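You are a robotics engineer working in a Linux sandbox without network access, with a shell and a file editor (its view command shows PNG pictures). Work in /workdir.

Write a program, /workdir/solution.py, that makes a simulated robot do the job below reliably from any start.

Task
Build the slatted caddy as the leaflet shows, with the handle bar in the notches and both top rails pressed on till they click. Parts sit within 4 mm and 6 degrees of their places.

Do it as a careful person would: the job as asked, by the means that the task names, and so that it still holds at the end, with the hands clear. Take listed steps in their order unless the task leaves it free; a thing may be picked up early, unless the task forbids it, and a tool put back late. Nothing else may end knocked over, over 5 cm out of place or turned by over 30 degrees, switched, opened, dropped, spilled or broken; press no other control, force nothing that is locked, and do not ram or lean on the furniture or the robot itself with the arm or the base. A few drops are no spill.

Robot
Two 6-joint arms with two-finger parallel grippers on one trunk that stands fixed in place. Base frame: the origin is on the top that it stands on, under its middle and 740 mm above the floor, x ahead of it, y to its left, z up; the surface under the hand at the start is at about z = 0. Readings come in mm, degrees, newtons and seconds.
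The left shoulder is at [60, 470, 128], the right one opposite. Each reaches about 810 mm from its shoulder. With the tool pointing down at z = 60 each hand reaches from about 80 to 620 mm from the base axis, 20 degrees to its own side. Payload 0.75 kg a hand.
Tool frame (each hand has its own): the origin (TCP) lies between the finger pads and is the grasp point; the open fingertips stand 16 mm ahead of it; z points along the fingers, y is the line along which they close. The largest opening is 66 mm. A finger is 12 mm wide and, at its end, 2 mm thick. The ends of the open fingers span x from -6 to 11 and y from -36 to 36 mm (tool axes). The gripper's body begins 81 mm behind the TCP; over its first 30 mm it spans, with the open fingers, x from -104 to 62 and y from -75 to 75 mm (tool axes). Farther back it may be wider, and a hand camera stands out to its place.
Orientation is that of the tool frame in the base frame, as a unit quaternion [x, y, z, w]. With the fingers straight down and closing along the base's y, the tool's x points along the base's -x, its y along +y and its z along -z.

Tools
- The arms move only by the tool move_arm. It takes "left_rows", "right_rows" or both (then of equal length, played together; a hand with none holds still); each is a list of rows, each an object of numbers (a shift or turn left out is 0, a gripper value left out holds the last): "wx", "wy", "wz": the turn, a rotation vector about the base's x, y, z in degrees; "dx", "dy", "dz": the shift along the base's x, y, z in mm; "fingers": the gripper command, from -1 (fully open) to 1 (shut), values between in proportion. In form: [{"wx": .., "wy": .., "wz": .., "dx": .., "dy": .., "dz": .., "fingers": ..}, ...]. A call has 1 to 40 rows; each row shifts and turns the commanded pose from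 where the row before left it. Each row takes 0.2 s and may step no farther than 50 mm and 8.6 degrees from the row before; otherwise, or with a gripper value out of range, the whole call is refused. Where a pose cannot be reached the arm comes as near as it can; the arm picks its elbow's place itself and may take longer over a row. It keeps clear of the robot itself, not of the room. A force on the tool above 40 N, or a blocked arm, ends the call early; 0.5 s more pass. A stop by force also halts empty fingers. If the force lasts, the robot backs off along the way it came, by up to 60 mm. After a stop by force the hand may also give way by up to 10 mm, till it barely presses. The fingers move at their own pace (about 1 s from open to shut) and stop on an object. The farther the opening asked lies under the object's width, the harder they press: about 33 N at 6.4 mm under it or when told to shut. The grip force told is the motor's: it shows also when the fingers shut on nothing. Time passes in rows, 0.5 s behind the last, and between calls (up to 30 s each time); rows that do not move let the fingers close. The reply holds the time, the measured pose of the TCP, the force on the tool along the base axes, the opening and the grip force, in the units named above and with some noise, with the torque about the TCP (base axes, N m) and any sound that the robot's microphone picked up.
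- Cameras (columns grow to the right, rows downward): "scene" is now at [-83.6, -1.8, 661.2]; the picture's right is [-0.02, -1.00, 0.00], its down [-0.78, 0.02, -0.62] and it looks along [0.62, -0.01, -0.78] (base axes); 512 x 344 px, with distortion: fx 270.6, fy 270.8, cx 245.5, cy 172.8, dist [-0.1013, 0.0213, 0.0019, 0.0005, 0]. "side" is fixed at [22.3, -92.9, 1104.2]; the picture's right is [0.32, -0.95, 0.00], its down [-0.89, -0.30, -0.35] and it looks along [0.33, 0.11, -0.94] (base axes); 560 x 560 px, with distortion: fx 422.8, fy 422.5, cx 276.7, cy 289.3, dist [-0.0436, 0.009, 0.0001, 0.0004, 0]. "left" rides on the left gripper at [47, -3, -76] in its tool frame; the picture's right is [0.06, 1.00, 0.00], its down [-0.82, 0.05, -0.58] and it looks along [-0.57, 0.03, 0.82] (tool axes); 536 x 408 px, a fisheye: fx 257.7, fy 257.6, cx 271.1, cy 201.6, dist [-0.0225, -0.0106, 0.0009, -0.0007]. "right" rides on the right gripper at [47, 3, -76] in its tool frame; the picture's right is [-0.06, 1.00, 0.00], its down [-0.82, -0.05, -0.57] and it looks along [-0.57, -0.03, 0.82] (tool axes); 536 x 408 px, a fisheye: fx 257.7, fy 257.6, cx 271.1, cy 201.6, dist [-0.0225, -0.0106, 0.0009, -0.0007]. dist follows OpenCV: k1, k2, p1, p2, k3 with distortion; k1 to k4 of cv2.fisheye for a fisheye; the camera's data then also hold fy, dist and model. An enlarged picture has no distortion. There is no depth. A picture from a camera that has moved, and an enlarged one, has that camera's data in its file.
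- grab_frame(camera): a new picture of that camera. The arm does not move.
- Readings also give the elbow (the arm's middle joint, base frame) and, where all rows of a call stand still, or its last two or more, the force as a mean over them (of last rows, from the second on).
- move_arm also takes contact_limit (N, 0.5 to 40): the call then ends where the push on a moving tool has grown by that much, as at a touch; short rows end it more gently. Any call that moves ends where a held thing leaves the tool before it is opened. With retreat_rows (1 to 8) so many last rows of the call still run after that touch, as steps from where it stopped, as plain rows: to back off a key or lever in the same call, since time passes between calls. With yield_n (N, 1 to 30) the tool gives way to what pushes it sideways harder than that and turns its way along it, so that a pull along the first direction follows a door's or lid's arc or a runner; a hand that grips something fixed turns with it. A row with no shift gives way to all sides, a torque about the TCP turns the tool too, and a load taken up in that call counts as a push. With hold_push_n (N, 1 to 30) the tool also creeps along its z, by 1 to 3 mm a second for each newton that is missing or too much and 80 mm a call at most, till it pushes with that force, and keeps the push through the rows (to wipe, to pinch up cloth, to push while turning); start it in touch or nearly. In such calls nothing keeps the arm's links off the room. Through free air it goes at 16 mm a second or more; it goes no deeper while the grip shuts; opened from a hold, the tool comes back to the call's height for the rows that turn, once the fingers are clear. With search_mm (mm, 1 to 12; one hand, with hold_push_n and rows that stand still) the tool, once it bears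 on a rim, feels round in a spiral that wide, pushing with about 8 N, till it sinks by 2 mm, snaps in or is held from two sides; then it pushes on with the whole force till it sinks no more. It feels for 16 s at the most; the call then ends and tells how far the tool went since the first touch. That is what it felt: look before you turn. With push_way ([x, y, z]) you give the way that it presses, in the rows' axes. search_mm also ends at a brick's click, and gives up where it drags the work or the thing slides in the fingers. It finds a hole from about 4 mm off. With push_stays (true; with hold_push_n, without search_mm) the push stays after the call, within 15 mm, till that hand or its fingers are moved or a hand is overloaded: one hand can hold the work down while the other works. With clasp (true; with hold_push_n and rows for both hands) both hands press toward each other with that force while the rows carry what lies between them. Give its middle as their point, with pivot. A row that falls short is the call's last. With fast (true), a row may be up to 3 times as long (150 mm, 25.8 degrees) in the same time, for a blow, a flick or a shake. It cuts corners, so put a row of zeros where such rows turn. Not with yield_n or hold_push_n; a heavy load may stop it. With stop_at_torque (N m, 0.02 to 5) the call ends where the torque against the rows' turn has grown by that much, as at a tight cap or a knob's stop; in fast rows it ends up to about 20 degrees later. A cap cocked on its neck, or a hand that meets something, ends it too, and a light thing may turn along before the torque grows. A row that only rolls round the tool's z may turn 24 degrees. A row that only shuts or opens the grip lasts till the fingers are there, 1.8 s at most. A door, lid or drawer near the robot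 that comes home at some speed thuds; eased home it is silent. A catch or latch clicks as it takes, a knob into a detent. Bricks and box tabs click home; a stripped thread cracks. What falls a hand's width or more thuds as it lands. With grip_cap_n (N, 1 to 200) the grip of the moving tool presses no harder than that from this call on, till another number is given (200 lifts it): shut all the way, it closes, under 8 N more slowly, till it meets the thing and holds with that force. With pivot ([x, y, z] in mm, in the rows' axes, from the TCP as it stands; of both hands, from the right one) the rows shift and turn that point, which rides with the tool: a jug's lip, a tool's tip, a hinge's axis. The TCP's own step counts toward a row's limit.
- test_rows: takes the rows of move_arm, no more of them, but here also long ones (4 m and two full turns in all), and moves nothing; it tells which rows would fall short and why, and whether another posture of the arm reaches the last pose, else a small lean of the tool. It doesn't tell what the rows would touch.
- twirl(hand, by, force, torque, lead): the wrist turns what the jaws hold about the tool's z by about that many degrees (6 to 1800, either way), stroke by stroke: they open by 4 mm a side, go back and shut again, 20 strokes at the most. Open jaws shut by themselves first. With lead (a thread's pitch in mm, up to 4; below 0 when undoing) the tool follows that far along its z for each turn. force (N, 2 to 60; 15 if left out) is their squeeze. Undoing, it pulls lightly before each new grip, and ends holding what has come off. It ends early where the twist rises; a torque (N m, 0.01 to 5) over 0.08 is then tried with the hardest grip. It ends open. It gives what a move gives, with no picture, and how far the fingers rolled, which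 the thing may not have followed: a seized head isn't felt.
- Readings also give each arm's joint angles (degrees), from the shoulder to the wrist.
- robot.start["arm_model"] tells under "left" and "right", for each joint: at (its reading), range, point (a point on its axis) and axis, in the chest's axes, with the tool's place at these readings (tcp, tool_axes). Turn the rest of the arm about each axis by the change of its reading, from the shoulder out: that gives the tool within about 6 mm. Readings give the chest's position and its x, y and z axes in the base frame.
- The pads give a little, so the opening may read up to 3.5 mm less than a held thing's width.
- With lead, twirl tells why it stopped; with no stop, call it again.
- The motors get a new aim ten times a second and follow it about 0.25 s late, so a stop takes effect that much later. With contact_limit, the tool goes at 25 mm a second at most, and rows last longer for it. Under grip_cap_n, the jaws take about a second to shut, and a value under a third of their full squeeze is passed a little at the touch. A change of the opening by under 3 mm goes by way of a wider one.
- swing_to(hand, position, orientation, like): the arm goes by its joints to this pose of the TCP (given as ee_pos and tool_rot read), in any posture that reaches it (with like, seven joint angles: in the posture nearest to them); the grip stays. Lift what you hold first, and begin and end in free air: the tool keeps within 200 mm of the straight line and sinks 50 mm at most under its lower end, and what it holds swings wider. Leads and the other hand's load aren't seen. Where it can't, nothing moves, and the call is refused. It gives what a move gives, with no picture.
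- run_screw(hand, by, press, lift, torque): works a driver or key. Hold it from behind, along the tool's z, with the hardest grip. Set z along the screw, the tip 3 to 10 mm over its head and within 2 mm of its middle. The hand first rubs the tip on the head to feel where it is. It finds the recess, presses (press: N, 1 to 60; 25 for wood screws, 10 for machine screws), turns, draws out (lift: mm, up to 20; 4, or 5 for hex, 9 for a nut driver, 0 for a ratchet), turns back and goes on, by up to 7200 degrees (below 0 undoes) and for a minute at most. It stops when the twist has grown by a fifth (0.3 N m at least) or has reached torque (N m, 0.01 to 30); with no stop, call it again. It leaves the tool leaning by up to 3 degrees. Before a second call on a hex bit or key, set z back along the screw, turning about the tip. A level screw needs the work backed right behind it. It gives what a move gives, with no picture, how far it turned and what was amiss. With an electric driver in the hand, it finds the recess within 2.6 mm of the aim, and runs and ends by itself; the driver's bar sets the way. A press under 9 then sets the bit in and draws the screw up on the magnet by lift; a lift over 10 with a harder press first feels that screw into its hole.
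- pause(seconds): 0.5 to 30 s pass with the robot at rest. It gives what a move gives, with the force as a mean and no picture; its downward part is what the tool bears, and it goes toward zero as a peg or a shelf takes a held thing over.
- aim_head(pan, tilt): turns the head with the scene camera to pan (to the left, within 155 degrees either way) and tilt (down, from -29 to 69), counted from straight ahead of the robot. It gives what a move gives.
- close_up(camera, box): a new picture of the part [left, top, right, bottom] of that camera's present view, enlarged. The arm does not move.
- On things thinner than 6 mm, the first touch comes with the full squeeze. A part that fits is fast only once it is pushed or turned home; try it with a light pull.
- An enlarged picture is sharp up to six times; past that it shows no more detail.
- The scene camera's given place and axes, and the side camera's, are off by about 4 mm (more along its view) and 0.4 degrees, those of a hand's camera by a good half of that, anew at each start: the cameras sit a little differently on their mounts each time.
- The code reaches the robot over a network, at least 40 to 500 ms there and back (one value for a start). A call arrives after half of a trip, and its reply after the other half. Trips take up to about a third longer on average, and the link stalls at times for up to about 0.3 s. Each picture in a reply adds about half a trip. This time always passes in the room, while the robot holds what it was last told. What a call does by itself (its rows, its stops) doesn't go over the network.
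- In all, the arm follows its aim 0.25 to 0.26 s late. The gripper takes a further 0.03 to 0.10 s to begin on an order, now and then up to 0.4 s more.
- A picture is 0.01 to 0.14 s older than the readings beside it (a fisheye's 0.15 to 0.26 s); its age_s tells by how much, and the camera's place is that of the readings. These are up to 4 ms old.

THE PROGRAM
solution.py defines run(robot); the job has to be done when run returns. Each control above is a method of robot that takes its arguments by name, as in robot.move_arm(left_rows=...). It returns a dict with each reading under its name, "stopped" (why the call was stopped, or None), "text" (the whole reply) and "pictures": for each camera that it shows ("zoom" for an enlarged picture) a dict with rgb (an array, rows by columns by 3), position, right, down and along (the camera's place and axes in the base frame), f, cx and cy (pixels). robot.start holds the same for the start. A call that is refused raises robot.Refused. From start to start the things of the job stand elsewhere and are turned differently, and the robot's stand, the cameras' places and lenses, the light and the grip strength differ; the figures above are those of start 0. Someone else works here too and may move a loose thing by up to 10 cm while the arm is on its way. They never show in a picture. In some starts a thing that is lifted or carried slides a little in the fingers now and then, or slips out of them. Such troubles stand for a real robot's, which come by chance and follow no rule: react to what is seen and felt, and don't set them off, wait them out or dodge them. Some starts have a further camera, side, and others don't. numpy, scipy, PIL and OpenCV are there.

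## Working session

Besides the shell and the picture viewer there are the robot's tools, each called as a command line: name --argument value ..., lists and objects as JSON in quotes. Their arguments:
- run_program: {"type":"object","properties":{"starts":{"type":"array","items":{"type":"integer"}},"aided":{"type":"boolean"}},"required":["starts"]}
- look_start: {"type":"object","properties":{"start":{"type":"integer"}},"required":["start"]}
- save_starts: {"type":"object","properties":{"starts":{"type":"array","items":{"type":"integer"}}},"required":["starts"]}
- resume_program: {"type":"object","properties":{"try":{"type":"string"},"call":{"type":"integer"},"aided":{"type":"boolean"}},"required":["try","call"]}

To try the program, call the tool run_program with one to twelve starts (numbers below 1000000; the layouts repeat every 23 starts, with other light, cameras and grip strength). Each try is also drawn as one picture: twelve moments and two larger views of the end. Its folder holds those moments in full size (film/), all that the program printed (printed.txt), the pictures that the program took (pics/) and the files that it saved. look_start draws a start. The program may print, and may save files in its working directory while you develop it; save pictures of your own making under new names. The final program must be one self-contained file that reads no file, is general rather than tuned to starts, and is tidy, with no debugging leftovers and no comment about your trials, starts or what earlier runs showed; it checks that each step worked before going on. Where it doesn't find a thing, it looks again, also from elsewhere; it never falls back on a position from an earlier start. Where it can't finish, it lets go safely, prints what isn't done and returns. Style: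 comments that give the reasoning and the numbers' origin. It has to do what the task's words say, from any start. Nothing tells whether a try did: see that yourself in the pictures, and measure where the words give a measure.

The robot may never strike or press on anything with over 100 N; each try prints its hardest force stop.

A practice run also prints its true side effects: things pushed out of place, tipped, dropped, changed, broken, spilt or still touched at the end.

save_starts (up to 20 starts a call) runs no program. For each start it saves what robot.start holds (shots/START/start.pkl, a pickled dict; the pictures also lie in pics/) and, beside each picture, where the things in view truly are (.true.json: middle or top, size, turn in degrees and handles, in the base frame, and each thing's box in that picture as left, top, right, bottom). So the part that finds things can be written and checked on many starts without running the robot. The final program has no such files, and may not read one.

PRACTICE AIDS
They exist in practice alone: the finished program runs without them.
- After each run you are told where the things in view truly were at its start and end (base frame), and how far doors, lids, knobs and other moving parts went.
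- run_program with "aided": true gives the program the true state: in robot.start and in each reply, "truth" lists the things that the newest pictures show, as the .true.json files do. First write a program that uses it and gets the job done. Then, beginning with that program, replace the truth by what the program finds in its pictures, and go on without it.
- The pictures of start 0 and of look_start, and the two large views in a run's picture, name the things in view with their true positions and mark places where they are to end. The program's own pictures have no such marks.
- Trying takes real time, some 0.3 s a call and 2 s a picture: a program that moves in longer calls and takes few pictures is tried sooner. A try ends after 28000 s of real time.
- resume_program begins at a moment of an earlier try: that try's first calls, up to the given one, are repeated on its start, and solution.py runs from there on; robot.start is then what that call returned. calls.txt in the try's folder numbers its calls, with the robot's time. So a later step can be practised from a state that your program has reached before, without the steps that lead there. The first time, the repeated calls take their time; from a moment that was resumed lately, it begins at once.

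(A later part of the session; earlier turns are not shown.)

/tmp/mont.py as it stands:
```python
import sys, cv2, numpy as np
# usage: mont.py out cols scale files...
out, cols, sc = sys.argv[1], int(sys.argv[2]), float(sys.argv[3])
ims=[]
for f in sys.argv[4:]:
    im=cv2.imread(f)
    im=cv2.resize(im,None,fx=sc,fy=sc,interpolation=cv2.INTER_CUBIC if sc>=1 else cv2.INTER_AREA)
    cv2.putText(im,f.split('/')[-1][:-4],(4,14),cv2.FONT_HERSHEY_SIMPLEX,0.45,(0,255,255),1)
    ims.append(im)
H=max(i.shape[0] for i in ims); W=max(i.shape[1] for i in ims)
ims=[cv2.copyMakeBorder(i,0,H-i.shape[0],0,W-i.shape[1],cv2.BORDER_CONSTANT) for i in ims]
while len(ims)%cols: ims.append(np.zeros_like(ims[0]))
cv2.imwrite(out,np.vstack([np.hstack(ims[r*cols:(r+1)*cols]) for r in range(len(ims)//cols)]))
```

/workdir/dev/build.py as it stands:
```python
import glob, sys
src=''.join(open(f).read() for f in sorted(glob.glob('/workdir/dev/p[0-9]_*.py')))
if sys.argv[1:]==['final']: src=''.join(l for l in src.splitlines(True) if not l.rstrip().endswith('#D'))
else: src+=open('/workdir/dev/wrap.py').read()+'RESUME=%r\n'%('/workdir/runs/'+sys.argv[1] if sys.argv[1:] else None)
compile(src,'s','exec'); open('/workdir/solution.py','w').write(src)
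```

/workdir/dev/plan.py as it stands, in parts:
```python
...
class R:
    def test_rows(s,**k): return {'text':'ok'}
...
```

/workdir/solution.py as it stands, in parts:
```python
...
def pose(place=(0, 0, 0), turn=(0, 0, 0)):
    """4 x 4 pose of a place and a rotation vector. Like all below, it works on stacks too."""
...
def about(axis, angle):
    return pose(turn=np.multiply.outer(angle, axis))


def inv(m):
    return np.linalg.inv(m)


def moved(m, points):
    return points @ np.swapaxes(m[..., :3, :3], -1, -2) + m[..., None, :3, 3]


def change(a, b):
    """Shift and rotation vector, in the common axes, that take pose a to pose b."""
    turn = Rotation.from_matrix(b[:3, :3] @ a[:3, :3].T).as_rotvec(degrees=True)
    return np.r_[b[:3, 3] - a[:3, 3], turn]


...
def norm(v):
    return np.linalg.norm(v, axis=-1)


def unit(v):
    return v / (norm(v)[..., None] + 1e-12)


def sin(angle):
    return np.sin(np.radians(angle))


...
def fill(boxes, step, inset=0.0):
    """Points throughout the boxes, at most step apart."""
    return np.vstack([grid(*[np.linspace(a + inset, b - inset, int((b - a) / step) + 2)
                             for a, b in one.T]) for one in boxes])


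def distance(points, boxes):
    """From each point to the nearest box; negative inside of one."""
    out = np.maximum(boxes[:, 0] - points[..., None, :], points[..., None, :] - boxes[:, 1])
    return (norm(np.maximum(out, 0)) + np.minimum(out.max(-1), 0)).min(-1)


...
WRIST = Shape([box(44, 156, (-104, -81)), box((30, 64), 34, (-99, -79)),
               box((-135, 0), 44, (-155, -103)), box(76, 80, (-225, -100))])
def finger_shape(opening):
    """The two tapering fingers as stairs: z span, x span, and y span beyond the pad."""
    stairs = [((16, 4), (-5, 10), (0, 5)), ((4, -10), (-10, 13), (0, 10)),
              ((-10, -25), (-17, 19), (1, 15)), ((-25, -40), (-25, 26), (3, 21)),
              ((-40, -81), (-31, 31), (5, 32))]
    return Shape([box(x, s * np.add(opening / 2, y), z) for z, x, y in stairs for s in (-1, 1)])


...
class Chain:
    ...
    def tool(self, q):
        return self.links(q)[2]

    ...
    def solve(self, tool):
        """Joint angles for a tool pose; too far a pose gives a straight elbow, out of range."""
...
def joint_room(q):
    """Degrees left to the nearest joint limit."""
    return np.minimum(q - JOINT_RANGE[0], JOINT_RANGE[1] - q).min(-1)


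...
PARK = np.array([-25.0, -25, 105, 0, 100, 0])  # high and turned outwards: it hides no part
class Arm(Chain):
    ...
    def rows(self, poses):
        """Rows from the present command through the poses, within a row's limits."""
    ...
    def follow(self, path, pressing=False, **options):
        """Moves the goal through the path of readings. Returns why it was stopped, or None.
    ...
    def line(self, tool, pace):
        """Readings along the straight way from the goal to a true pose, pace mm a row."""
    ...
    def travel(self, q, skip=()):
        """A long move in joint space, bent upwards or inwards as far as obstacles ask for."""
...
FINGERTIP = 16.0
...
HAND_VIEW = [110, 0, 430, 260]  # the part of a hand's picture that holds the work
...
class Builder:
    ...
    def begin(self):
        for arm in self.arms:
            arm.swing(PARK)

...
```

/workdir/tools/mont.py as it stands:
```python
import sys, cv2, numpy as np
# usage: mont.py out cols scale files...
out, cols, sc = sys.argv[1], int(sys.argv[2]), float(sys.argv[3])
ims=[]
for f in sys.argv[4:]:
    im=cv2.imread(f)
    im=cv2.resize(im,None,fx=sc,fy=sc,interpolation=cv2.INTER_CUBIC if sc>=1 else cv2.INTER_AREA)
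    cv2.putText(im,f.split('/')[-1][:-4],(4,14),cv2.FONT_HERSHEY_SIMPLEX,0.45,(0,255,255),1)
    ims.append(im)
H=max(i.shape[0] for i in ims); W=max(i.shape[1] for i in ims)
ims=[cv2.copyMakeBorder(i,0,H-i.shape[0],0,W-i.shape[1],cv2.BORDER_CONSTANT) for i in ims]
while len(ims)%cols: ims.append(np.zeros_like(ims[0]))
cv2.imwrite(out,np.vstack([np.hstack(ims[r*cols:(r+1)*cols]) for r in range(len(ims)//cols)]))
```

```bash
cd /workdir; sed -n 1,330p dev/p4_job.py
```

```text
# --------------------------------------------------------------------------------- planning

class Seat:
    """A part's place on the base. mouth is how far above it the part first meets the caddy."""

    def __init__(self, step, kind, x, y, foot, first_touch):
        self.step, self.kind, self.mouth = step, kind, first_touch - foot
        self.trial = min(self.mouth - 2, 16)  # so deep, it shows whether both ends have entered
        self.part, self.turned, self.clicked = None, None, False
        self.place = pose((x, y, foot + SHAPES[kind].size[2] / 2), 90 * Z if x else 0 * Z)
        self.grips = [(cost, grip) for cost, grip in grips(kind) if self.leaves_room(grip)]

    def leaves_room(self, grip):
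        """Whether a hand with this grip stays clear of the posts."""
        fingers = finger_shape(open_for(SHAPES[self.kind].size[1]))
        return all(distance(moved(self.place @ grip, fill(shape.boxes, 8)), SHAPES["base"].boxes).min()
                   > margin for shape, margin in [(fingers, 1), (WRIST, 5)])


def leaflet_seats():
    """The leaflet's steps 2 to 7; step 1 is the base itself."""
    upper, notch = PLATE_TOP + SLAT_HEIGHT, POST_TOP - NOTCH_DEPTH
    rows = [(2, "long slat", 0, POST_Y, PLATE_TOP, POST_TOP),
            (3, "end slat", POST_X, 0, PLATE_TOP, POST_TOP),
            (4, "long slat", 0, POST_Y, upper, POST_TOP),
            (5, "notched slat", POST_X, 0, upper, POST_TOP),
            (6, "handle bar", 0, 0, notch, POST_TOP),
            (7, "top rail", PEG_X, 0, POST_TOP, PEG_TOP)]
    return [Seat(step, kind, s * x, s * y, foot, touch) for step, kind, x, y, foot, touch in rows
            for s in ((-1, 1) if x or y else (1,))]


# Where along each part to grip it, best first. Off its middle, the hand's camera (47 mm to
# the tool's +x) looks straight down on the nearer end.
GRIP_SPOTS = {"long slat": (35, 20, 48, 5), "end slat": (0, 8, -8), "notched slat": (22, -22),
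              "handle bar": (50, 30, 70, 0), "top rail": (0, 20, 38)}
FINGERTIP = 16.0
CLICK_FORCES = (15, 22, 30)  # the robot stops by itself at 40 N
APPROACH = 35.0  # height over the mouth from which the hand first looks
UNREACHABLE = 100.0


def symmetries(kind):
    """Turns after which a part is the same."""
    turns = [pose(), about(Z, 180)]
    return turns if kind == "notched slat" else turns + [about(X, 180), about(Y, 180)]


def grips(kind):
    """Cost and tool pose, in the part's frame, of the grips with which it can be put in.
    A tilt along the part lengthens the reach."""
    top = SHAPES[kind].size[2] / 2
    for (rank, spot), tilt in product(enumerate(GRIP_SPOTS[kind]), (0, -6, 6, -12, 12, -24, 24)):
        tip = FINGERTIP * sin(90 - tilt) + 8 * abs(sin(tilt))
        height = max(top - 10, tip + 3 - top)  # the fingertips end 3 mm short of the underside
        yield 0.5 * rank + (tilt / 12) ** 2, pose((spot, 0, height)) @ about(X, 180) @ about(Y, tilt)


def strain(wrist):
    """Cost of a wrist place, from the shoulder. The arm is 606 long when straight, and grows
    shaky on the way there; close to its own foot the hand gets in the arm's way."""
    far, near = norm(wrist) - 545, 260 - norm(wrist[..., :2])
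    return np.where(far > 47, UNREACHABLE, (far.clip(0) / 25) ** 2 + (near.clip(0) / 50) ** 2)


def crowding(tcp):
    """Cost of a TCP place near the trunk, which the hand's body brushes at 95 mm."""
    return ((140 - norm(tcp[..., :2])).clip(0) / 14) ** 2


def effort(arm, tool, lift):
    """Cost of reaching a tool pose and the pose that much above it."""
    tools = np.array([tool, raised(tool, lift)])
    if tool[2, 2] > -0.5 or joint_room(arm.joints(tools)).min() < 7:
        return UNREACHABLE
    return strain(arm.wrist(tools)).max()


def open_for(width):
    """An opening that leaves room for an error of 6 mm."""
    return min(width + 12, 66)


# --------------------------------------------------------------------------------- building

HAND_VIEW = [110, 0, 430, 260]  # the part of a hand's picture that holds the work
HEAD_VIEWS = [(0, 58), (-30, 62), (30, 62)]  # the first one takes in the whole table
# Spreads in mm and degrees, in a thing's own axes: x, y, z and the turns about them.
GUESSED = [7, 7, 0.3, 0.1, 0.1, 3]  # a thing on the table, as the search gives it
NUDGED = [0.7, 0.7, 0, 0, 0, 0.3]  # what the base may have shifted between two looks
IN_SLOT = [1.5, 0.5, 0.2, 1.5, 0.1, 0.3]
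IN_HAND = [1.0, 0.3, 1.0, 0.3, 1.0, 0.3]  # the pads fix y and the turns about x and z
SWIVELLED = [0.25, 0, 0.3, 0, 0.8, 0]
SLIPPED = [5, 0, 5, 0, 8, 0]
SEATED = [1, 0.6, 1, 0.6, 0.7, 0.3]
WEDGED = [4, 1, 15, 2, 8, 1]
SURE = 0.8  # true matches bear out nine tenths of the rims or more, false ones two thirds


class Builder:

    def __init__(self, robot):
        self.robot, self.world = robot, World()
        self.arms = [Arm(robot, self.world, side) for side in ("left", "right")]
        self.head = Thing(self.world, "camera")
        self.lens = {key: robot.start["pictures"]["scene"][key] for key in ("f", "cx", "cy", "dist")}
        self.frame = np.array(robot.start["pictures"]["scene"]["rgb"].shape[1::-1])
        self.head.put(None, pose(), [4, 4, 4, 0.4, 0.4, 0.4])
        self.head_view = None
        self.seats = leaflet_seats()
        self.leaflet, self.base = self.world.add("leaflet"), self.world.add("base")
        self.holders, self.parts = [], []
        for kind, slats in [("long holder", 4 * ["long slat"]),
                            ("end holder", 2 * ["notched slat"] + 2 * ["end slat"])]:
            self.holders.append(self.world.add(kind))
            for slat, y in zip(slats, SLOTS):
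                self.parts.append(self.world.add(slat))
                self.parts[-1].put(self.holders[-1], pose((0, y, HOLDER_FLOOR + SLAT_HEIGHT / 2)), IN_SLOT)
        self.parts += [self.world.add(kind) for kind in ("top rail", "top rail", "handle bar")]
        self.calibrated = []

    # ---- looking

    def turn_head(self, view):
        if view != self.head_view:
            self.robot.aim_head(pan=view[0], tilt=view[1])
            self.head_view = view
            self.world.loosen(self.head.errors, [1, 1, 1, 0.1, 0.1, 0.1])

    def scene_picture(self, things=()):
        """From the head: a close-up of the things, or the whole view."""
        low, high = np.zeros(2), self.frame - 1.0
        if things:
            corners = np.vstack([moved(one.at(), grid(*one.shape.hull.T)) for one in things])
            seen = moved(inv(self.head.at()), corners)
            flat = seen[:, :2] / seen[:, 2:]
            flat *= 1 + self.lens["dist"][0] * norm(flat)[:, None] ** 2
            pixels = flat * self.lens["f"] + (self.lens["cx"], self.lens["cy"])
            middle = np.clip((pixels.min(0) + pixels.max(0)) / 2, 20, high - 20)
            half = np.maximum(np.ptp(pixels, axis=0) / 2 + 10, self.frame / 12)
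            low, high = np.maximum(middle - half, low), np.minimum(middle + half, high)
        data = self.robot.close_up(camera="scene", box=[*low.tolist(), *high.tolist()])["pictures"]["zoom"]
        self.head.nominal = camera_pose(data)
        return Picture(data, self.head)

    def hand_picture(self, arm, view=HAND_VIEW):
        data = self.robot.close_up(camera=arm.side, box=view)["pictures"]["zoom"]
        return Picture(data, arm.camera)

    def find(self, thing, picture):
        """Looks for a lost thing all over a picture, and tries the best guesses up close."""
        if thing is self.leaflet:
            thing.put(None, next(self.world.guess_leaflet(picture), None), np.zeros(6))
            return thing.known
        thing.put(None, pose(), GUESSED)
        group = self.world.group(thing)
        if not group:
            thing.nominal = None
            return False
        points = np.vstack([moved(one.at(), np.r_[one.shape.points - 2.5 * sum(one.shape.faces),
                                                  fill(one.shape.boxes[:1], 20, 4)]) for one in group])
        points = points[::len(points) // 150 + 1]
        thing.nominal = None
        rest = pose(-thing.shape.hull[0, 2] * Z)
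        for _, guess in zip(range(5), self.world.guess_wood(picture, points, rest)):
            # Only the end holder's contents tell its two ways round apart.
            guesses = [guess, guess @ about(Z, 180)][:1 + (thing.kind == "end holder")]
            thing.put(None, guess, GUESSED)
            if self.world.fit(picture, group, least=2) > 0.6:
                close = self.scene_picture(group) if picture.camera is self.head else picture
                supports = []
                for one in guesses:
                    thing.put(None, one, GUESSED)
                    supports.append(self.world.fit(close, group, least=2))
                thing.put(None, guesses[np.argmax(supports)], GUESSED)
                if self.world.fit(close, group, SURE) >= SURE:
                    return True
            thing.nominal = None
        return False

    def lost(self):
        """What is needed but not placed, big things first: they explain most of a picture."""
        full = [one for one in self.holders if any(part.parent is one for part in self.parts)]
        return [one for one in (self.leaflet, self.base, *full, *self.parts)
                if one.parent is None and not one.known]

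    def survey(self):
        """With the hands out of the way: checks that all is where it was, and finds the rest."""
        self.turn_head(HEAD_VIEWS[0])
        for thing in self.world.on(None):
            group = self.world.group(thing)
            if group:
                picture = self.scene_picture(group)
                self.world.loosen(thing.errors, [3, 3, 0, 0, 0, 1.5])
                if self.world.fit(picture, group, SURE) < SURE:
                    thing.nominal = None
                for part in self.world.on(thing):
                    self.inspect(part, [picture])
        for view in HEAD_VIEWS:
            if self.lost():
                self.turn_head(view)
                picture = self.scene_picture()
                for thing in self.lost():
                    self.find(thing, picture)
        self.turn_head(HEAD_VIEWS[0])
        self.scene_picture()
        debug("survey", [(t.kind, t.at()[:3, 3].round().tolist(), round(heading(t.at()))) for t in self.world.on(None)], "lost", [t.kind for t in self.lost()])  #D

    def calibrate(self, arm):
        """An arm's first look goes to the base, which can't be mistaken for anything else;
        the arm's error may at first be half of the slats' spacing."""
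        if arm in self.calibrated:
            return
        towards = self.base.at()[:2, 3] - arm.shoulder[:2]
        for reach, height in (min(norm(towards) - 40, 440), 260), (min(norm(towards), 490), 200):
            place = np.r_[arm.shoulder[:2] + reach * unit(towards), height]
            arm.travel(arm.joints(pose(place, np.degrees(np.arctan2(*towards[::-1])) * Z) @ DOWN))
            if self.world.fit(self.hand_picture(arm), self.world.group(self.base), SURE) >= SURE:
                self.calibrated.append(arm)
                return
        raise Trouble(f"the {arm.side} hand does not see the base")

    def see(self, arm, thing):
        """A look with the hand's camera at a thing that is to be gripped."""
        root = thing.parent or thing
        self.world.loosen(root.errors, NUDGED)
        if self.world.fit(self.hand_picture(arm), self.world.group(root), SURE) < SURE:
            raise Trouble(f"the {thing.kind} is not where it was")

    def watch(self, arm):
        """Measures the held part against the caddy. The hand's camera tells best how it lies
        sideways, the head's how high it is and how it tilts."""
        part, caddy = arm.load, self.world.group(self.base)
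        self.check_grip(arm)
        self.base.loosen(NUDGED)
        pictures = self.hand_picture(arm), self.scene_picture([self.base, part])
        if self.world.fit(pictures[0], caddy, 0.7) < 0.7:
            raise Trouble("the base is not where it was")
        self.world.fit(pictures[1], caddy, 0.7)
        self.feel(part, pictures)

    def check_grip(self, arm):
        if arm.opening < 5:  # the thinnest part reads 8.5 or more
            part = arm.load
            self.lose(part)
            raise Trouble(f"the {part.kind} has slipped out of the fingers")

    def feel(self, part, pictures):
        """Finds how a held part lies in the fingers, in which it may have slid or turned."""
        if self.world.track(part, pictures, [SWIVELLED, SLIPPED]) < 0.6:
            raise Trouble(f"the {part.kind} is not as it was gripped")

    def inspect(self, part, pictures):
        """Checks a part in a holder or the caddy. A seat whose part lies amiss is open again."""
        support = self.world.track(part, pictures, [np.multiply(0.3, SEATED), WEDGED])
        if support < 0.65:
            self.lose(part)
        for seat in self.seats:
            if seat.part is part:
                off = self.offset(part, seat.turned)
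                debug("SEATED", part.kind, off, support)  #D
                if norm(off[:3]) > 3.5 or norm(off[3:]) > 3:  # the task allows 4 mm and 6 degrees
                    seat.part = None

    # ---- choosing

    def open_seats(self):
        return [seat for seat in self.seats if seat.part is None]

    def spare(self, kind):
        """Parts of a kind that are not built in: first one in a hand or astray in the caddy,
        then the nearest to the robot."""
        used = [seat.part for seat in self.seats]
        parts = [one for one in self.parts if one.kind == kind and one.known and one not in used]
        return sorted(parts, key=lambda one: (one.parent not in (*self.arms, self.base), one.at()[0, 3]))

    def is_clear(self, arm, tool, opening, skip=(), room=1.5):
        """Whether the hand can come straight down to this pose."""
        path = arm.joints(np.array([raised(tool, height) for height in (60, 30, 12, 0)]))
        if arm.clearance(path, opening, [*skip, *self.arms]).min() < room:
            return False
        # Near its own foot or the trunk, the robot has limits of its own.
        risky = norm(arm.wrist(tool)[:2]) < 300 or norm(tool[:2, 3]) < 190
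        return not (risky and arm.refuses(path[-1]))

    def ways_in(self, arm, kind, grip):
        """Cost, seat and the part's pose on the base, for each way to put in a part so gripped."""
        seats = self.open_seats()
        for seat, turn in product(seats, symmetries(kind)):
            tool = self.base.at() @ seat.place @ turn @ grip
            if seat.step == seats[0].step and tool[2, 2] < -0.8:
                yield effort(arm, tool, seat.mouth + APPROACH), seat, seat.place @ turn

    def plan(self, part):
        """The easiest way for one hand to take a part and put it in: arm, grip, seat, place."""
        ways, opening = [], open_for(part.shape.size[1])
        held = part.parent in self.arms
        for arm in [part.parent] if held else self.arms:
            options = [(0, inv(part.local()))] if held else [
                (cost + effort(arm, part.at() @ turn @ grip, 55), turn @ grip)
                for (cost, grip), turn in product(self.open_seats()[0].grips, symmetries(part.kind))]
            ways += [(cost + more, arm, grip, seat, place) for cost, grip in options
                     if cost < UNREACHABLE for more, seat, place in self.ways_in(arm, part.kind, grip)
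                     if more < UNREACHABLE]
        for _, arm, grip, seat, place in sorted(ways, key=lambda way: way[0]):
            if held or (self.is_clear(arm, part.at() @ grip, opening, [part])
                        and self.is_clear(arm, self.base.at() @ place @ grip, opening, [part], 0)):
                return arm, grip, seat, place
        return None

    def awkwardness(self, frames):
        """For each pose of the base, the cost of reaching all seats that are still open."""
        total, taken = 0, []
        for seat in self.open_seats():
            part = next((one for one in self.spare(seat.kind) if one not in taken), None)
            if part is None:
                continue
            taken.append(part)
            best = np.full(len(frames), UNREACHABLE)
            for arm, (cost, grip) in product(self.arms, seat.grips):
                cost += min(effort(arm, part.at() @ turn @ grip, 55) for turn in symmetries(seat.kind))
                if cost < UNREACHABLE:
                    tools = raised(seat.place @ symmetries(seat.kind)[:2] @ grip, seat.mouth + APPROACH)
                    wrists = moved(frames, arm.wrist(tools) + arm.shoulder) - arm.shoulder
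                    costs = strain(wrists) + crowding(moved(frames, tools[:, :3, 3]))
                    best = np.minimum(best, cost + costs.min(1))
            total = total + np.minimum(best, 15)
        return total
```

```bash
cd /workdir; sed -n 330,610p dev/p4_job.py; cat dev/sub.py dev/load.py dev/plan.py dev/ev.py; cat /tmp/f1.py
```

```text
        return total

    def base_room(self, frames):
        """The room round the base's plate in each of these poses."""
        plate = self.base.shape.boxes[0]
        rim = fill([box(plate[:, 0], plate[:, 1], (10, 10))], 12)
        rim = rim[(np.abs(rim) == plate[1]).any(1)]
        points, room = moved(frames, rim), np.full(frames.shape[:-2], 50.0)
        for owner, frame, shape in self.world.bodies():
            if owner not in (*self.arms, *self.world.group(self.base)):
                room = np.minimum(room, distance(moved(inv(frame), points), shape.hull[None]).min(-1))
        return room

    def better_place(self):
        """A step (see change) that slides the base to where the hands reach it better, or None."""
        now = self.base.at()
        shifts = grid(np.arange(-180, 61, 12), np.arange(-144, 145, 12), np.arange(-90, 91, 7.5))
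        steps = np.insert(shifts, [2, 2, 2], 0, axis=1)
        frames = changed(now, steps)
        cost = self.awkwardness(frames) + norm(shifts[:, :2]) / 50 + np.abs(shifts[:, 2]) / 20
        order = np.argsort(cost)
        order = order[cost[order] < self.awkwardness(now[None])[0] - 5]  # worth the trouble
        shares = np.linspace(0.1, 1, 10)[:, None]
        wanted = np.minimum(self.base_room(now) - 1 + 10 * shares[:, 0], 12)
        for first in range(0, len(order), 200):
            some = steps[order[first:first + 200]]
            some = some[self.base_room(changed(now, some)) >= wanted[-1]]
            for step in some:
                if (self.base_room(changed(now, shares * step)) >= wanted).all():
                    return step
        return None

    # ---- handling

    def park(self, arm):
        if np.abs(arm.q - PARK).max() > 5:
            arm.travel(PARK)
            arm.swing(PARK)

    def take_turn(self, arm):
        """Only one arm works at a time."""
        for other in self.arms:
            if other is not arm:
                self.park(other)
        self.calibrate(arm)

    def close_on(self, arm, thing, grip, width):
        """Comes down on a thing, looking twice on the way, and shuts the fingers on it."""
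        arm.fingers(open_for(width))
        # The last look is from where the fingertips are just over the thing.
        corners = moved(thing.at(), grid(*thing.shape.hull.T))
        over = corners[:, 2].max() - (thing.at() @ grip)[2, 3] + FINGERTIP + 8
        arm.travel(arm.joints(raised(thing.at() @ grip, over + 35)))
        self.see(arm, thing)
        arm.go(raised(thing.at() @ grip, over))
        self.see(arm, thing)
        arm.settle(raised(thing.at() @ grip, over), within=1.0)
        arm.go(raised(thing.at() @ grip, 1), pace=5, contact_limit=10)
        arm.settle(thing.at() @ grip, within=1.2)
        debug("grip miss", change(grip, inv(thing.at()) @ arm.at()), arm.force)  #D
        arm.fingers(0)
        debug("opening", arm.opening, arm.force)  #D
        if not width - 4.5 < arm.opening < width + 2:  # the pads give by up to 3.5 mm
            raise Trouble(f"the fingers missed the {thing.kind}")

    def pick(self, arm, part, grip):
        self.close_on(arm, part, grip, abs(grip[:3, 1]) @ part.shape.size)
        # The pads centre the part and square it up; its place along them stays.
        off = change(inv(grip), inv(arm.at()) @ part.at())
        held = changed(inv(grip), off * (1, 0, 1, 0, 1, 0))
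        lift = max(65, PEG_TOP + 40 - part.at()[2, 3]) if part.parent is self.base else 65
        part.put(arm, held, IN_HAND)
        self.withdraw(arm, lift)
        self.check_grip(arm)
        self.feel(part, [self.hand_picture(arm)])
        debug("in hand", change(inv(grip), part.local()), arm.opening)  #D

    def withdraw(self, arm, height):
        """Straight up, and slowly while the hand is still among things."""
        start = arm.at()
        heights = np.r_[0, 3, 7, 12, 18, np.arange(26, height, 12)]
        path = arm.joints(raised(start, np.r_[heights[heights < height], height]))
        path = path[joint_room(path) > 0]
        stopped = arm.follow(path, pressing=True) if len(path) else None
        if stopped:
            raise Trouble(f"the {arm.side} arm was held up ({stopped})")

    def slide_base(self, step):
        """Drags the base by a post. It twists in the grip, so the head watches how it follows."""
        start, shares = self.base.at(), np.linspace(0, 1, 9)
        frames, ways = changed(start, shares[:, None] * step), []
        for arm, (sx, sy), yaw in product(self.arms, CORNERS, range(0, 360, 90)):
            grip = pose((sx * POST_X, sy * POST_Y, 75), yaw * Z) @ DOWN
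            costs = np.array([effort(arm, frame @ grip, 70) for frame in frames])
            count = np.argmax(np.r_[costs, UNREACHABLE] >= UNREACHABLE)
            if count > 2:
                ways.append((costs[:count].mean() - 3 * count, arm, grip, count - 1))
        for _, arm, grip, last in sorted(ways, key=lambda way: way[0]):
            if all(self.is_clear(arm, frames[k] @ grip, open_for(POST), self.world.group(self.base) if k else [self.base])
                   for k in (0, last // 2, last)):
                break
        else:
            raise Trouble("no hand can take hold of the base")
        debug("slide", step, arm.side, grip[:3, 3], last)  #D
        self.take_turn(arm)
        self.close_on(arm, self.base, grip, POST)
        for _ in range(8):
            left = change(self.base.at() @ grip, frames[last] @ grip)
            size = max(norm(left[:2]) / 70, abs(left[5]) / 25)
            debug("left", left, arm.force)  #D
            if size < 0.1:
                break
            ahead = changed(self.base.at(), change(self.base.at(), frames[last]) * (1, 1, 0, 0, 0, 1) / max(size, 1))
            before = arm.at()
            aim = changed(arm.tool(arm.goal), change(arm.tool(arm.q), before))
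            stopped = arm.follow(arm.line(ahead @ inv(self.base.at()) @ aim, 8), pressing=True)
            guess = arm.at() @ inv(before) @ self.base.at()
            self.base.put(None, on_table(*guess[:2, 3], heading(guess)), [10, 10, 0.5, 0.2, 0.2, 5])
            caddy = self.world.group(self.base)
            if self.world.fit(self.scene_picture(caddy), caddy, SURE) < SURE or stopped:
                break
        arm.fingers(66)
        self.withdraw(arm, 100)
        self.world.loosen(self.base.errors, [3, 3, 0, 0, 0, 1.5])
        self.see(arm, self.base)

    def offset(self, part, place):
        """Of a part from its place on the base: along, across and up; roll, pitch and yaw."""
        upright = pose(place[:3, 3], heading(place) * Z)
        return change(pose(), inv(self.base.at() @ upright) @ part.at() @ inv(place) @ upright)

    def gap(self, part, place):
        """How far the part's higher end is above its place."""
        off = self.offset(part, place)
        return off[2] + abs(part.shape.size[0] / 2 * sin(off[4]))

    def holding(self, part, place, height):
        """The tool's pose that holds the part so high over its place."""
        return self.base.at() @ raised(place, height) @ inv(part.local())

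    def enter(self, arm, seat, place, sway):
        """Lines the held part up just over its seat, and feels for the way in."""
        part, hover = arm.load, seat.mouth + 5
        foot = (part.local() @ inv(place) @ raised(place, -part.shape.size[2] / 2))[:3, 3]
        arm.go(self.holding(part, place, hover), pace=6)
        for _ in range(3):
            self.watch(arm)
            off = self.offset(part, place)
            arm.settle(self.holding(part, place, hover), foot, 0.6)
            debug("hover", off, self.offset(part, place), change(part.nominal, part.local()))  #D
            if norm(off[:2]) < 3 and norm(off[3:]) < 2:  # so small a correction is sure
                break
        # The arm is a spring: 9 mm beyond the mouth, a part that is held up is pressed with
        # some 6 N, and the hand has come 2 to 5 mm of the way.
        arm.wriggle(self.offset(part, place)[2] - seat.mouth + 1, 8, foot, sway)
        debug("pushed", self.offset(part, place), arm.force)  #D
        if self.offset(part, place)[2] < seat.mouth - 5:
            arm.shift(9 - seat.trial, 2.5)
            self.watch(arm)
            debug("entered?", self.offset(part, place), change(part.nominal, part.local()))  #D
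        return self.gap(part, place) < seat.mouth - 0.55 * seat.trial

    def lower(self, arm, place):
        """Takes a part that has entered the rest of the way, levelling it first."""
        part = arm.load
        start = self.offset(part, place)[2]
        heights = np.linspace(start, -2, int(max(start, 0) / 4) + 2)
        arm.clicked = False
        stopped = arm.follow(arm.joints(self.holding(part, place, heights)), pressing=True, contact_limit=12)
        debug("down", self.offset(part, place), arm.force, stopped)  #D
        if part.kind == "top rail" and self.gap(part, place) < 6:
            for force in CLICK_FORCES:
                arm.push(force, 30)
                debug("pressed", self.offset(part, place), arm.force)  #D
                if arm.clicked:
                    break
            arm.follow(arm.line(raised(arm.at(), -1), 4), pressing=True)
        return arm.clicked or self.gap(part, place) < 4

    def insert(self, arm, seat, place):
        part = arm.load
        arm.travel(arm.joints(self.holding(part, place, seat.mouth + APPROACH)))
        self.watch(arm)
        debug("above", self.offset(part, place), "mouth", seat.mouth)  #D
        for sway in 3, 4, 5, 5, 6:
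            if self.enter(arm, seat, place, sway) and self.lower(arm, place):
                break
            self.withdraw(arm, max(seat.mouth + 10 - self.offset(part, place)[2], 8))
        else:
            raise Trouble(f"the {part.kind} does not go in")
        self.check_grip(arm)
        arm.fingers(open_for(part.shape.size[1]))
        caddy = self.world.group(self.base)
        part.put(self.base, place, SEATED)
        seat.part, seat.turned, seat.clicked = part, place, arm.clicked
        self.withdraw(arm, max(60, 150 - arm.at()[2, 3]))
        self.base.loosen(NUDGED)
        pictures = self.hand_picture(arm), self.scene_picture([self.base])
        for picture in pictures:
            self.world.fit(picture, caddy)
        self.inspect(part, pictures)
        if seat.part is None:
            raise Trouble(f"the {part.kind} is not in its place")

    def lose(self, thing):
        thing.parent = thing.nominal = None
        for seat in self.seats:
            if seat.part is thing:
                seat.part = None

    def advance(self):
        """Builds in one more part."""
        kind = self.open_seats()[0].kind
        parts = self.spare(kind)
        if not self.base.known or not parts:
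            raise Trouble(f"can't see the {kind if self.base.known else 'base'}")
        for _ in range(3):
            step = self.better_place() if len(self.open_seats()) == len(self.seats) else None
            if step is None:
                break
            self.slide_base(step)
        for part in parts:
            way = self.plan(part)
            if way:
                break
        else:
            raise Trouble(f"no hand can take the {kind} to its place")
        arm, grip, seat, place = way
        debug("PLAN", kind, arm.side, grip[:3, 3], grip[:3, 2], seat.place[:3, 3], arm.joints(self.base.at() @ place @ grip))  #D
        self.take_turn(arm)
        if part.parent is not arm:
            self.pick(arm, part, grip)
        self.insert(arm, seat, place)

    def back_off(self):
        """Takes both hands out of the way; a part that is still held comes along."""
        for arm in self.arms:
            if arm.load and arm.opening < 4:
                self.lose(arm.load)
            if np.abs(arm.q - PARK).max() > 5:
                arm.goal, arm.trim = arm.q, arm.trim.clip(-0.7, 0.7)
                if not arm.load:
                    arm.fingers(open_for(arm.opening))
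                if arm.at()[2, 3] < 170:
                    self.withdraw(arm, 190 - arm.at()[2, 3])
                self.park(arm)

    def begin(self):
        for arm in self.arms:
            arm.swing(PARK)

    def build(self):
        setbacks = 0
        while setbacks < 4:
            try:
                self.back_off()
                self.survey()
                if not self.open_seats():
                    return
                while self.open_seats():
                    checkpoint(self)  #D
                    self.advance()
                    setbacks = 0
            except Trouble as trouble:
                print(f"Setback: {trouble}.")
                debug("TROUBLE", trouble)  #D
                checkpoint(self)  #D
                setbacks += 1


def run(robot):
    builder = Builder(robot)
    builder.begin()
    builder.build()
def sub(p, *pairs):
    p='/workdir/dev/'+p; s=open(p).read()
    for a,b in zip(pairs[::2],pairs[1::2]):
        assert s.count(a)==1,(s.count(a),a)
        s=s.replace(a,b)
    open(p,'w').write(s)
def between(p,a,b,new):
    """replace from the start of a up to (not including) b"""
    p='/workdir/dev/'+p; s=open(p).read(); assert s.count(a)==1,(s.count(a),a); i=s.index(a); j=s.index(b,i+1) if b else len(s)
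    open(p,'w').write(s[:i]+new+s[j:])
import glob, json, pickle, sys, os, time
for _f in sorted(glob.glob('/workdir/dev/p[0-9]_*.py')): exec(compile(open(_f).read(),_f,'exec'))
np.set_printoptions(precision=2,suppress=True,linewidth=200)
def undist(p):
    K=np.array([[p['f'],0,p['cx']],[0,p['fy'],p['cy']],[0,0,1]]); f=p['f']*.92; K2=np.array([[f,0,p['cx']],[0,f,p['cy']],[0,0,1]])
    q=dict(p); q['rgb']=cv2.undistort(p['rgb'],K,np.array(p['dist']),None,K2); q['f']=f; return q
def campose(p):
    u,_,v=np.linalg.svd(np.array([p['right'],p['down'],p['along']]).T); m=pose(p['position']); m[:3,:3]=u@v; return m
def truth(n):
    T={}
    for f in sorted(glob.glob(f'/workdir/shots/{n}/pics/*.true.json')):
        for t in json.load(open(f))['things']: T[(t['name'],*t['centre'])]=t
    return list(T.values())
def overlay(W,P,things,rgb,sc=1.5):
    E=Edges(W,P,things,W.state,np.zeros((len(W.state),1)),0); im=cv2.resize(rgb[...,::-1].copy(),None,fx=sc,fy=sc,interpolation=cv2.INTER_CUBIC)
    if len(E.pixels):
        m=E.pull(np.zeros(len(E.pixels)),.5)[0]
        for u,f,r,k in zip(E.pixels,E.free,E.rim,m):
            c=(0,0,255) if k<.2 and r else (0,255,0) if f else (255,255,0) if r else (255,0,255)
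            u=((u+.5)*sc).astype(int); im[u[1]-1:u[1]+1,u[0]-1:u[0]+1]=c
    return im
def mont(ims,cols,out='/tmp/o.png'):
    H=max(i.shape[0] for i in ims); Wd=max(i.shape[1] for i in ims)
    ims=[cv2.copyMakeBorder(i,0,H-i.shape[0],0,Wd-i.shape[1],cv2.BORDER_CONSTANT) for i in ims]
    while len(ims)%cols: ims.append(np.zeros_like(ims[0]))
    cv2.imwrite(out,np.vstack([np.hstack(ims[r*cols:(r+1)*cols]) for r in range(len(ims)//cols)]))
def debug(*a): print(*a)
def checkpoint(b): pass
def _load(f,robot=None):
    import builtins; builtins._ns=globals()
    class U(pickle.Unpickler):
        def persistent_load(self,k): return robot if k=='robot' else SHAPES[k[6:]]
    return U(open(f,'rb')).load()
def rundir(r): return r if os.path.isdir(r) else sorted(glob.glob(f'/workdir/runs/{r}*'))[0]
def picfile(d,call):
    calls=[int(l.split()[0]) for l in open(d+'/calls.txt') if 'close_up' in l]; files=sorted(glob.glob(d+'/pics/*_zoom.png'),key=lambda f:int(os.path.basename(f).split('_')[0]))
    return files[calls.index(call)-len(calls)]
def loadfit(r,n):
    d=rundir(r); W,meta,cam,things=_load(f'{d}/fits/{n}.pkl'); meta['rgb']=cv2.imread(picfile(d,meta['call']))[...,::-1].copy()
    return W,Picture(meta,cam),things,meta['rgb']
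exec(open('/workdir/dev/load.py').read())
class R:
    def test_rows(s,**k): return {'text':'ok'}
def world(n):
    r=R(); r.start=pickle.load(open(f'/workdir/shots/{n}/start.pkl','rb')); b=Builder(r); T=truth(n); rails=[p for p in b.parts if p.kind=='top rail']
    for a in b.arms: a.q=a.goal=PARK.copy()
    for t in T:
        M=on_table(*t['centre'][:2],t['yaw']); z=np.zeros(6)
        if t['name']=='caddy base': b.base.put(None,M,z)
        if t['name']=='leaflet': b.leaflet.put(None,M@about(Z,90)@pose((-96,0,0),27*Y),z)
        if t['name']=='slat holder': b.holders[int(t['size'][0]<100)].put(None,M,z)
        if t['name']=='handle bar': b.parts[-1].put(None,raised(M,8.5),z)
        if t['name']=='top rail': rails.pop().put(None,raised(M,7.5)@about(Z,90),z)
    return b
if __name__=='__main__':
  for n in map(int,sys.argv[1:]):
    b=world(n); t0=time.time(); s=f'{n} {b.base.at()[:2,3]} {heading(b.base.at()):.0f} awk {b.awkwardness(b.base.at()[None])[0]:.0f}'
    for k in range(3):
        st=b.better_place()
        if st is None: break
        b.base.put(None,changed(b.base.at(),st),np.zeros(6)); s+=f' >{st[[0,1,5]]} {b.awkwardness(b.base.at()[None])[0]:.0f}'
    s+=' %.0fs |'%(time.time()-t0)
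    while b.open_seats():
        seat=b.open_seats()[0]; parts=b.spare(seat.kind); w=None
        for p in parts:
            w=b.plan(p)
            if w: break
        if w: arm,grip,seat,place=w; s+=f' {arm.side[0]}{abs(grip[0,3]):.0f}/{abs(np.degrees(np.arcsin(grip[0,2]))):.0f}'
        else: place=seat.place; s+=' XX'
        if parts: p.put(b.base,place,np.zeros(6))
        seat.part=p
    print(s,'%.0fs'%(time.time()-t0),flush=True)
# events: big in-hand changes, troubles, big jumps of things
import re,sys,glob
for d in sorted(sum([glob.glob('/workdir/runs/'+a+'*') for a in sys.argv[1:]],[])):
    print(d.split('/')[-1]); t0=0; prev=''; kind=''; n=0
    for l in open(d+'/dbg.txt'):
        m=re.match(r'\[(\d+) (\d+)s\] (.*)',l)
        if not m: continue
        c,t,s=int(m[1]),int(m[2]),m[3]
        if s.startswith('opening'): t0=t; n+=1
        f=re.match(r'\s+fit(\d+) (\w+) (.*x\d+) ([\d.]+) d=([\d.]+)/([\d.]+)',s)
        if f and f[3].endswith('x1') and 'base' not in f[3] and (float(f[5])>4 or float(f[6])>4) and t0 and not prev.startswith(('down','pressed','check','SEATED','PLAN','TROUBLE')): print(f'   {c} grip{n} +{t-t0}s fit{f[1]} {f[2]} {f[3]} {f[4]} d={f[5]}/{f[6]} after {prev[:12]}')
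        if re.match('TROUBLE|Traceback|RECOVER|PUT',s) or 'thud' in s: print(f'   {c} grip{n} +{t-t0}s {s[:150]}')
        if not f and not s.startswith(('TEXT','test')): prev=s
exec(open('/workdir/dev/load.py').read())
ims=[]
for r,n,kind in (('018_start34',None,'end slat'),('018_start41',None,'long slat')):
    d=rundir(r); L=[l.split() for l in open(d+'/dbg.txt') if '  fit' in l and 'scene' in l]
    # last base close-up and last holder close-ups
    ns=[int(l[2][3:]) for l in L if l[4].startswith('base') or not l[-3].endswith('x1')][-3:]+[int(l[2][3:]) for l in L if 'x1' in l[-3]][-0:0]
    ck=sorted(glob.glob(d+'/ck*.pkl'),key=lambda f:int(f.split('ck')[-1][:-4]))[-1]; b=_load(ck)
    fs=sorted(glob.glob(d+'/pics/*_zoom.png'),key=lambda f:int(os.path.basename(f).split('_')[0]))
    j=json.load(open(fs[-1][:-4]+'.json')); meta=dict(j); meta['rgb']=cv2.imread(fs[-1])[...,::-1].copy()
    part=[p for p in b.parts if p.kind==kind and not p.known][0]
    # emulate a close-up from the whole view
    c=np.array([400,-130,10.]) if '34' in r else np.array([240,171,20.]); P0=Picture(meta,b.head); u=P0.pixels(moved(inv(b.head.at()),c[None]))[0]; k=3.5
    M=np.array([[k,0,256-k*u[0]],[0,k,173-k*u[1]]]); m=dict(meta,f=meta['f']*k,cx=k*meta['cx']+M[0,2],cy=k*meta['cy']+M[1,2],rgb=cv2.warpAffine(meta['rgb'],M,(512,346),flags=cv2.INTER_CUBIC)); P=Picture(m,b.head)
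    t0=time.time(); S=FallenSearch(b.world,P,part.shape); t1=time.time(); G=S.guesses(); print('t',t1-t0,time.time()-t1)
    part.put(None,G[0],[4,4,4,6,4,3]); print(b.world.fit(P,[part]),part.at()[:3])
    ims+=[overlay(b.world,P,[part],m['rgb'],1.2),cv2.resize(np.clip(127+127*S.evidence,0,255).astype(np.uint8),None,fx=1.2,fy=1.2)]
mont(ims,2)
```

```bash
cd /workdir
cat > /tmp/exp.py <<'E'

def debug(*a): pass
def checkpoint(b): pass
def grip_at(top, spot, tilt):
    tip = FINGERTIP * sin(90 - tilt) + 8 * abs(sin(tilt))
    return pose((spot, 0, max(top - 10, tip + 2 - top))) @ about(X, 180) @ about(Y, tilt)
def hand(o): return np.r_[finger_shape(o).boxes, WRIST.boxes]
def meet(gl, gr, place):
    down, side = unit(gl[:3,2]+gr[:3,2]), unit(gr[:3,2]-gl[:3,2])
    m = pose(); m[:3,:3] = [np.cross(side, -down), side, -down]
    return pose(place) @ m @ pose(-(gl[:3,3]+gr[:3,3])/2)
def run(robot):
    b = Builder(robot); b.begin(); L, R = b.arms; rng = np.random.default_rng(0); out = []
    for k in range(400):
        kind = rng.integers(3)
        gr = about(Z, rng.choice([0,180])) @ grip_at(22.5, rng.uniform(-40,40), rng.choice([0,0,12,-12,24,-24]))
        if kind == 0: gl = about(X, rng.choice([90,270])) @ about(Z, rng.choice([0,180])) @ grip_at(6, rng.uniform(-70,70), rng.choice([0,0,20,-20]))
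        if kind == 1: gl = about(X, rng.choice([0,90,180,270])) @ pose((rng.choice([42,80]),0,0)) @ about(X,180) @ about(Y,-90)
        if kind == 2: gl = about(Z, rng.choice([0,180])) @ grip_at(22.5, rng.uniform(-70,70), rng.choice([40,-40,60,-60]))
        ang = np.degrees(np.arccos(np.clip(gl[:3,2]@gr[:3,2],-1,1)))
        if ang < 50: continue
        c = min(distance(moved(inv(gl)@gr, fill(hand(24), 8)), hand(66)).min(), distance(moved(inv(gr)@gl, fill(hand(66), 8)), hand(24)).min())
        if not -5 < c < 45: continue
        P = meet(gl, gr, (300,0,250)); rows = {}
        qs = [a.solve(P@g) for a, g in ((L,gl),(R,gr))]
        if min(joint_room(q) for q in qs) < 5: continue
        for a, g, q in ((L,gl,qs[0]),(R,gr,qs[1])):
            last, rr = a.command, []
            for one in a.tool(np.r_[np.linspace(PARK, a.solve(P@g@pose(-80*Z)), 6)[1:], [q]]):
                step, last = change(last, one), one
                rr.append(dict(zip(("dx","dy","dz","wx","wy","wz"), step.tolist())))
            rows[a.side+'_rows'] = rr
        t = robot.test_rows(**rows)['text']
        out.append((round(c), int(kind), round(ang), round(norm(gl[:3,3]-gr[:3,3])), t.replace('\n',' ')[:260]))
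        if len(out) >= 90: break
    open('res.txt','w').write('\n'.join(map(str, sorted(out))))
    gl = about(X, 90) @ grip_at(6, -32, 0); gr = grip_at(22.5, 22, 0)
    P = meet(gl, gr, (300,0,250))
    for a, g in ((L,gl),(R,gr)):
        a.travel(a.solve(P@g@pose(-80*Z))); r = a.follow(a.line(P@g, 6)); print(r, change(P@g, a.tool(a.q)).round(1), a.q.round(), a.force)
    robot.close_up(camera='scene', box=[150,50,350,200]); robot.close_up(camera='right', box=HAND_VIEW); robot.close_up(camera='left', box=HAND_VIEW)
E
cat dev/p[1-4]_*.py /tmp/exp.py > solution.py
```

```text
(no output)
```

run_program --starts '[0]'

```text
start 0: the program ran to its end; ended at 57 s after 99 calls; force stops 0; side effects: none; picture: runs/019_start0/film.png
truly, at the start (base frame, mm): caddy base middle [249.0, 59.0, 59.0], turned 142.0 degrees; long side slat middle [205.0, 372.0, 31.0], turned -101.0 degrees; plain end slat middle [378.0, -170.0, 31.0], turned -90.0 degrees; long side slat middle [256.0, 362.0, 31.0], turned -101.0 degrees; plain end slat middle [326.0, -170.0, 31.0], turned -90.0 degrees; long side slat middle [307.0, 352.0, 31.0], turned -101.0 degrees; notched end slat middle [274.0, -170.0, 31.0], turned -90.0 degrees; long side slat middle [358.0, 342.0, 31.0], turned -101.0 degrees; notched end slat middle [222.0, -170.0, 31.0], turned -90.0 degrees; handle bar middle [640.0, 339.0, 9.0], turned -58.0 degrees; top rail middle [196.0, -295.0, 8.0], turned 113.0 degrees; top rail middle [411.0, -397.0, 8.0], turned 34.0 degrees; slat holder middle [282.0, 357.0, 10.0], turned -101.0 degrees; slat holder middle [300.0, -170.0, 10.0], turned -90.0 degrees
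truly, at the end (base frame, mm): caddy base middle [249.0, 59.0, 59.0], turned 142.0 degrees; long side slat middle [205.0, 372.0, 31.0], turned -101.0 degrees; plain end slat middle [378.0, -170.0, 31.0], turned -90.0 degrees; long side slat middle [256.0, 362.0, 31.0], turned -101.0 degrees; plain end slat middle [326.0, -170.0, 31.0], turned -90.0 degrees; long side slat middle [307.0, 352.0, 31.0], turned -101.0 degrees; notched end slat middle [274.0, -170.0, 31.0], turned -90.0 degrees; long side slat middle [358.0, 342.0, 31.0], turned -101.0 degrees; notched end slat middle [222.0, -170.0, 31.0], turned -90.0 degrees; handle bar middle [640.0, 339.0, 9.0], turned -58.0 degrees; top rail middle [196.0, -295.0, 8.0], turned 113.0 degrees; top rail middle [411.0, -397.0, 8.0], turned 34.0 degrees; slat holder middle [300.0, -170.0, 10.0], turned -90.0 degrees; leaflet middle [617.0, -31.0, 133.0], turned -88.0 degrees; slat holder middle [282.0, 357.0, 10.0], turned -101.0 degrees
None [-0.5  0.3  0.7 -0.  -0.1 -0.2] [50. 11. 82. 34. 54. 38.] [-1.31  1.87 -0.81]
None [-0.2 -0.6 -0.4 -0.1 -0.1  0.2] [56.  5. 91. 31. 49. 43.] [-1.17 -1.98 -0.57]
```

```bash
cd /workdir; python dev/build.py; cut -c1-170 runs/019_start0/res.txt | awk 'NR%2==1'; python tools/mont.py /tmp/o.png 3 1 runs/019_start0/pics/*_zoom.png
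```

```text
(-4, 0, 90, 38, 'every row is in reach')
(-4, 0, 90, 43, 'every row is in reach')
(-4, 0, 98, 26, 'every row is in reach')
(-4, 1, 90, 13, 'every row is in reach')
(-3, 0, 82, 48, 'every row is in reach')
(-3, 0, 98, 86, 'every row is in reach')
(-2, 1, 102, 14, 'every row is in reach')
(-1, 0, 90, 49, 'every row is in reach')
(-1, 1, 102, 16, 'every row is in reach')
(0, 1, 90, 22, 'every row is in reach')
(0, 2, 84, 11, 'every row is in reach')
(2, 0, 86, 58, 'every row is in reach')
(3, 0, 86, 60, 'every row is in reach')
(3, 1, 102, 33, 'every row is in reach')
(3, 2, 84, 2, 'every row is in reach')
(4, 0, 90, 84, 'every row is in reach')
(5, 1, 78, 50, 'every row is in reach')
(5, 2, 52, 67, 'every row is in reach')
(7, 0, 90, 56, 'every row is in reach')
(7, 1, 78, 68, 'every row is in reach')
(8, 0, 90, 58, 'every row is in reach')
(8, 1, 78, 28, 'every row is in reach')
(8, 2, 64, 23, 'every row is in reach')
(9, 1, 114, 37, 'every row is in reach')
(10, 0, 90, 52, 'every row is in reach')
(10, 1, 114, 40, 'every row is in reach')
(11, 2, 84, 26, 'every row is in reach')
(14, 1, 90, 40, 'every row is in reach')
(15, 2, 60, 41, 'every row is in reach')
(16, 1, 90, 57, 'every row is in reach')
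(17, 1, 90, 45, 'every row is in reach')
(18, 0, 90, 71, 'every row is in reach')
(18, 1, 66, 102, 'every row is in reach')
(20, 2, 64, 41, 'every row is in reach')
(22, 1, 78, 75, 'every row is in reach')
(25, 2, 52, 66, 'every row is in reach')
(27, 1, 90, 60, 'every row is in reach')
(28, 1, 90, 61, 'every row is in reach')
(28, 1, 102, 64, 'every row is in reach')
(32, 1, 90, 76, 'every row is in reach')
(37, 0, 90, 91, 'every row is in reach')
(38, 1, 114, 63, 'every row is in reach')
(40, 2, 64, 66, 'every row is in reach')
(42, 1, 90, 87, 'every row is in reach')
(43, 1, 90, 75, 'every row is in reach')
```

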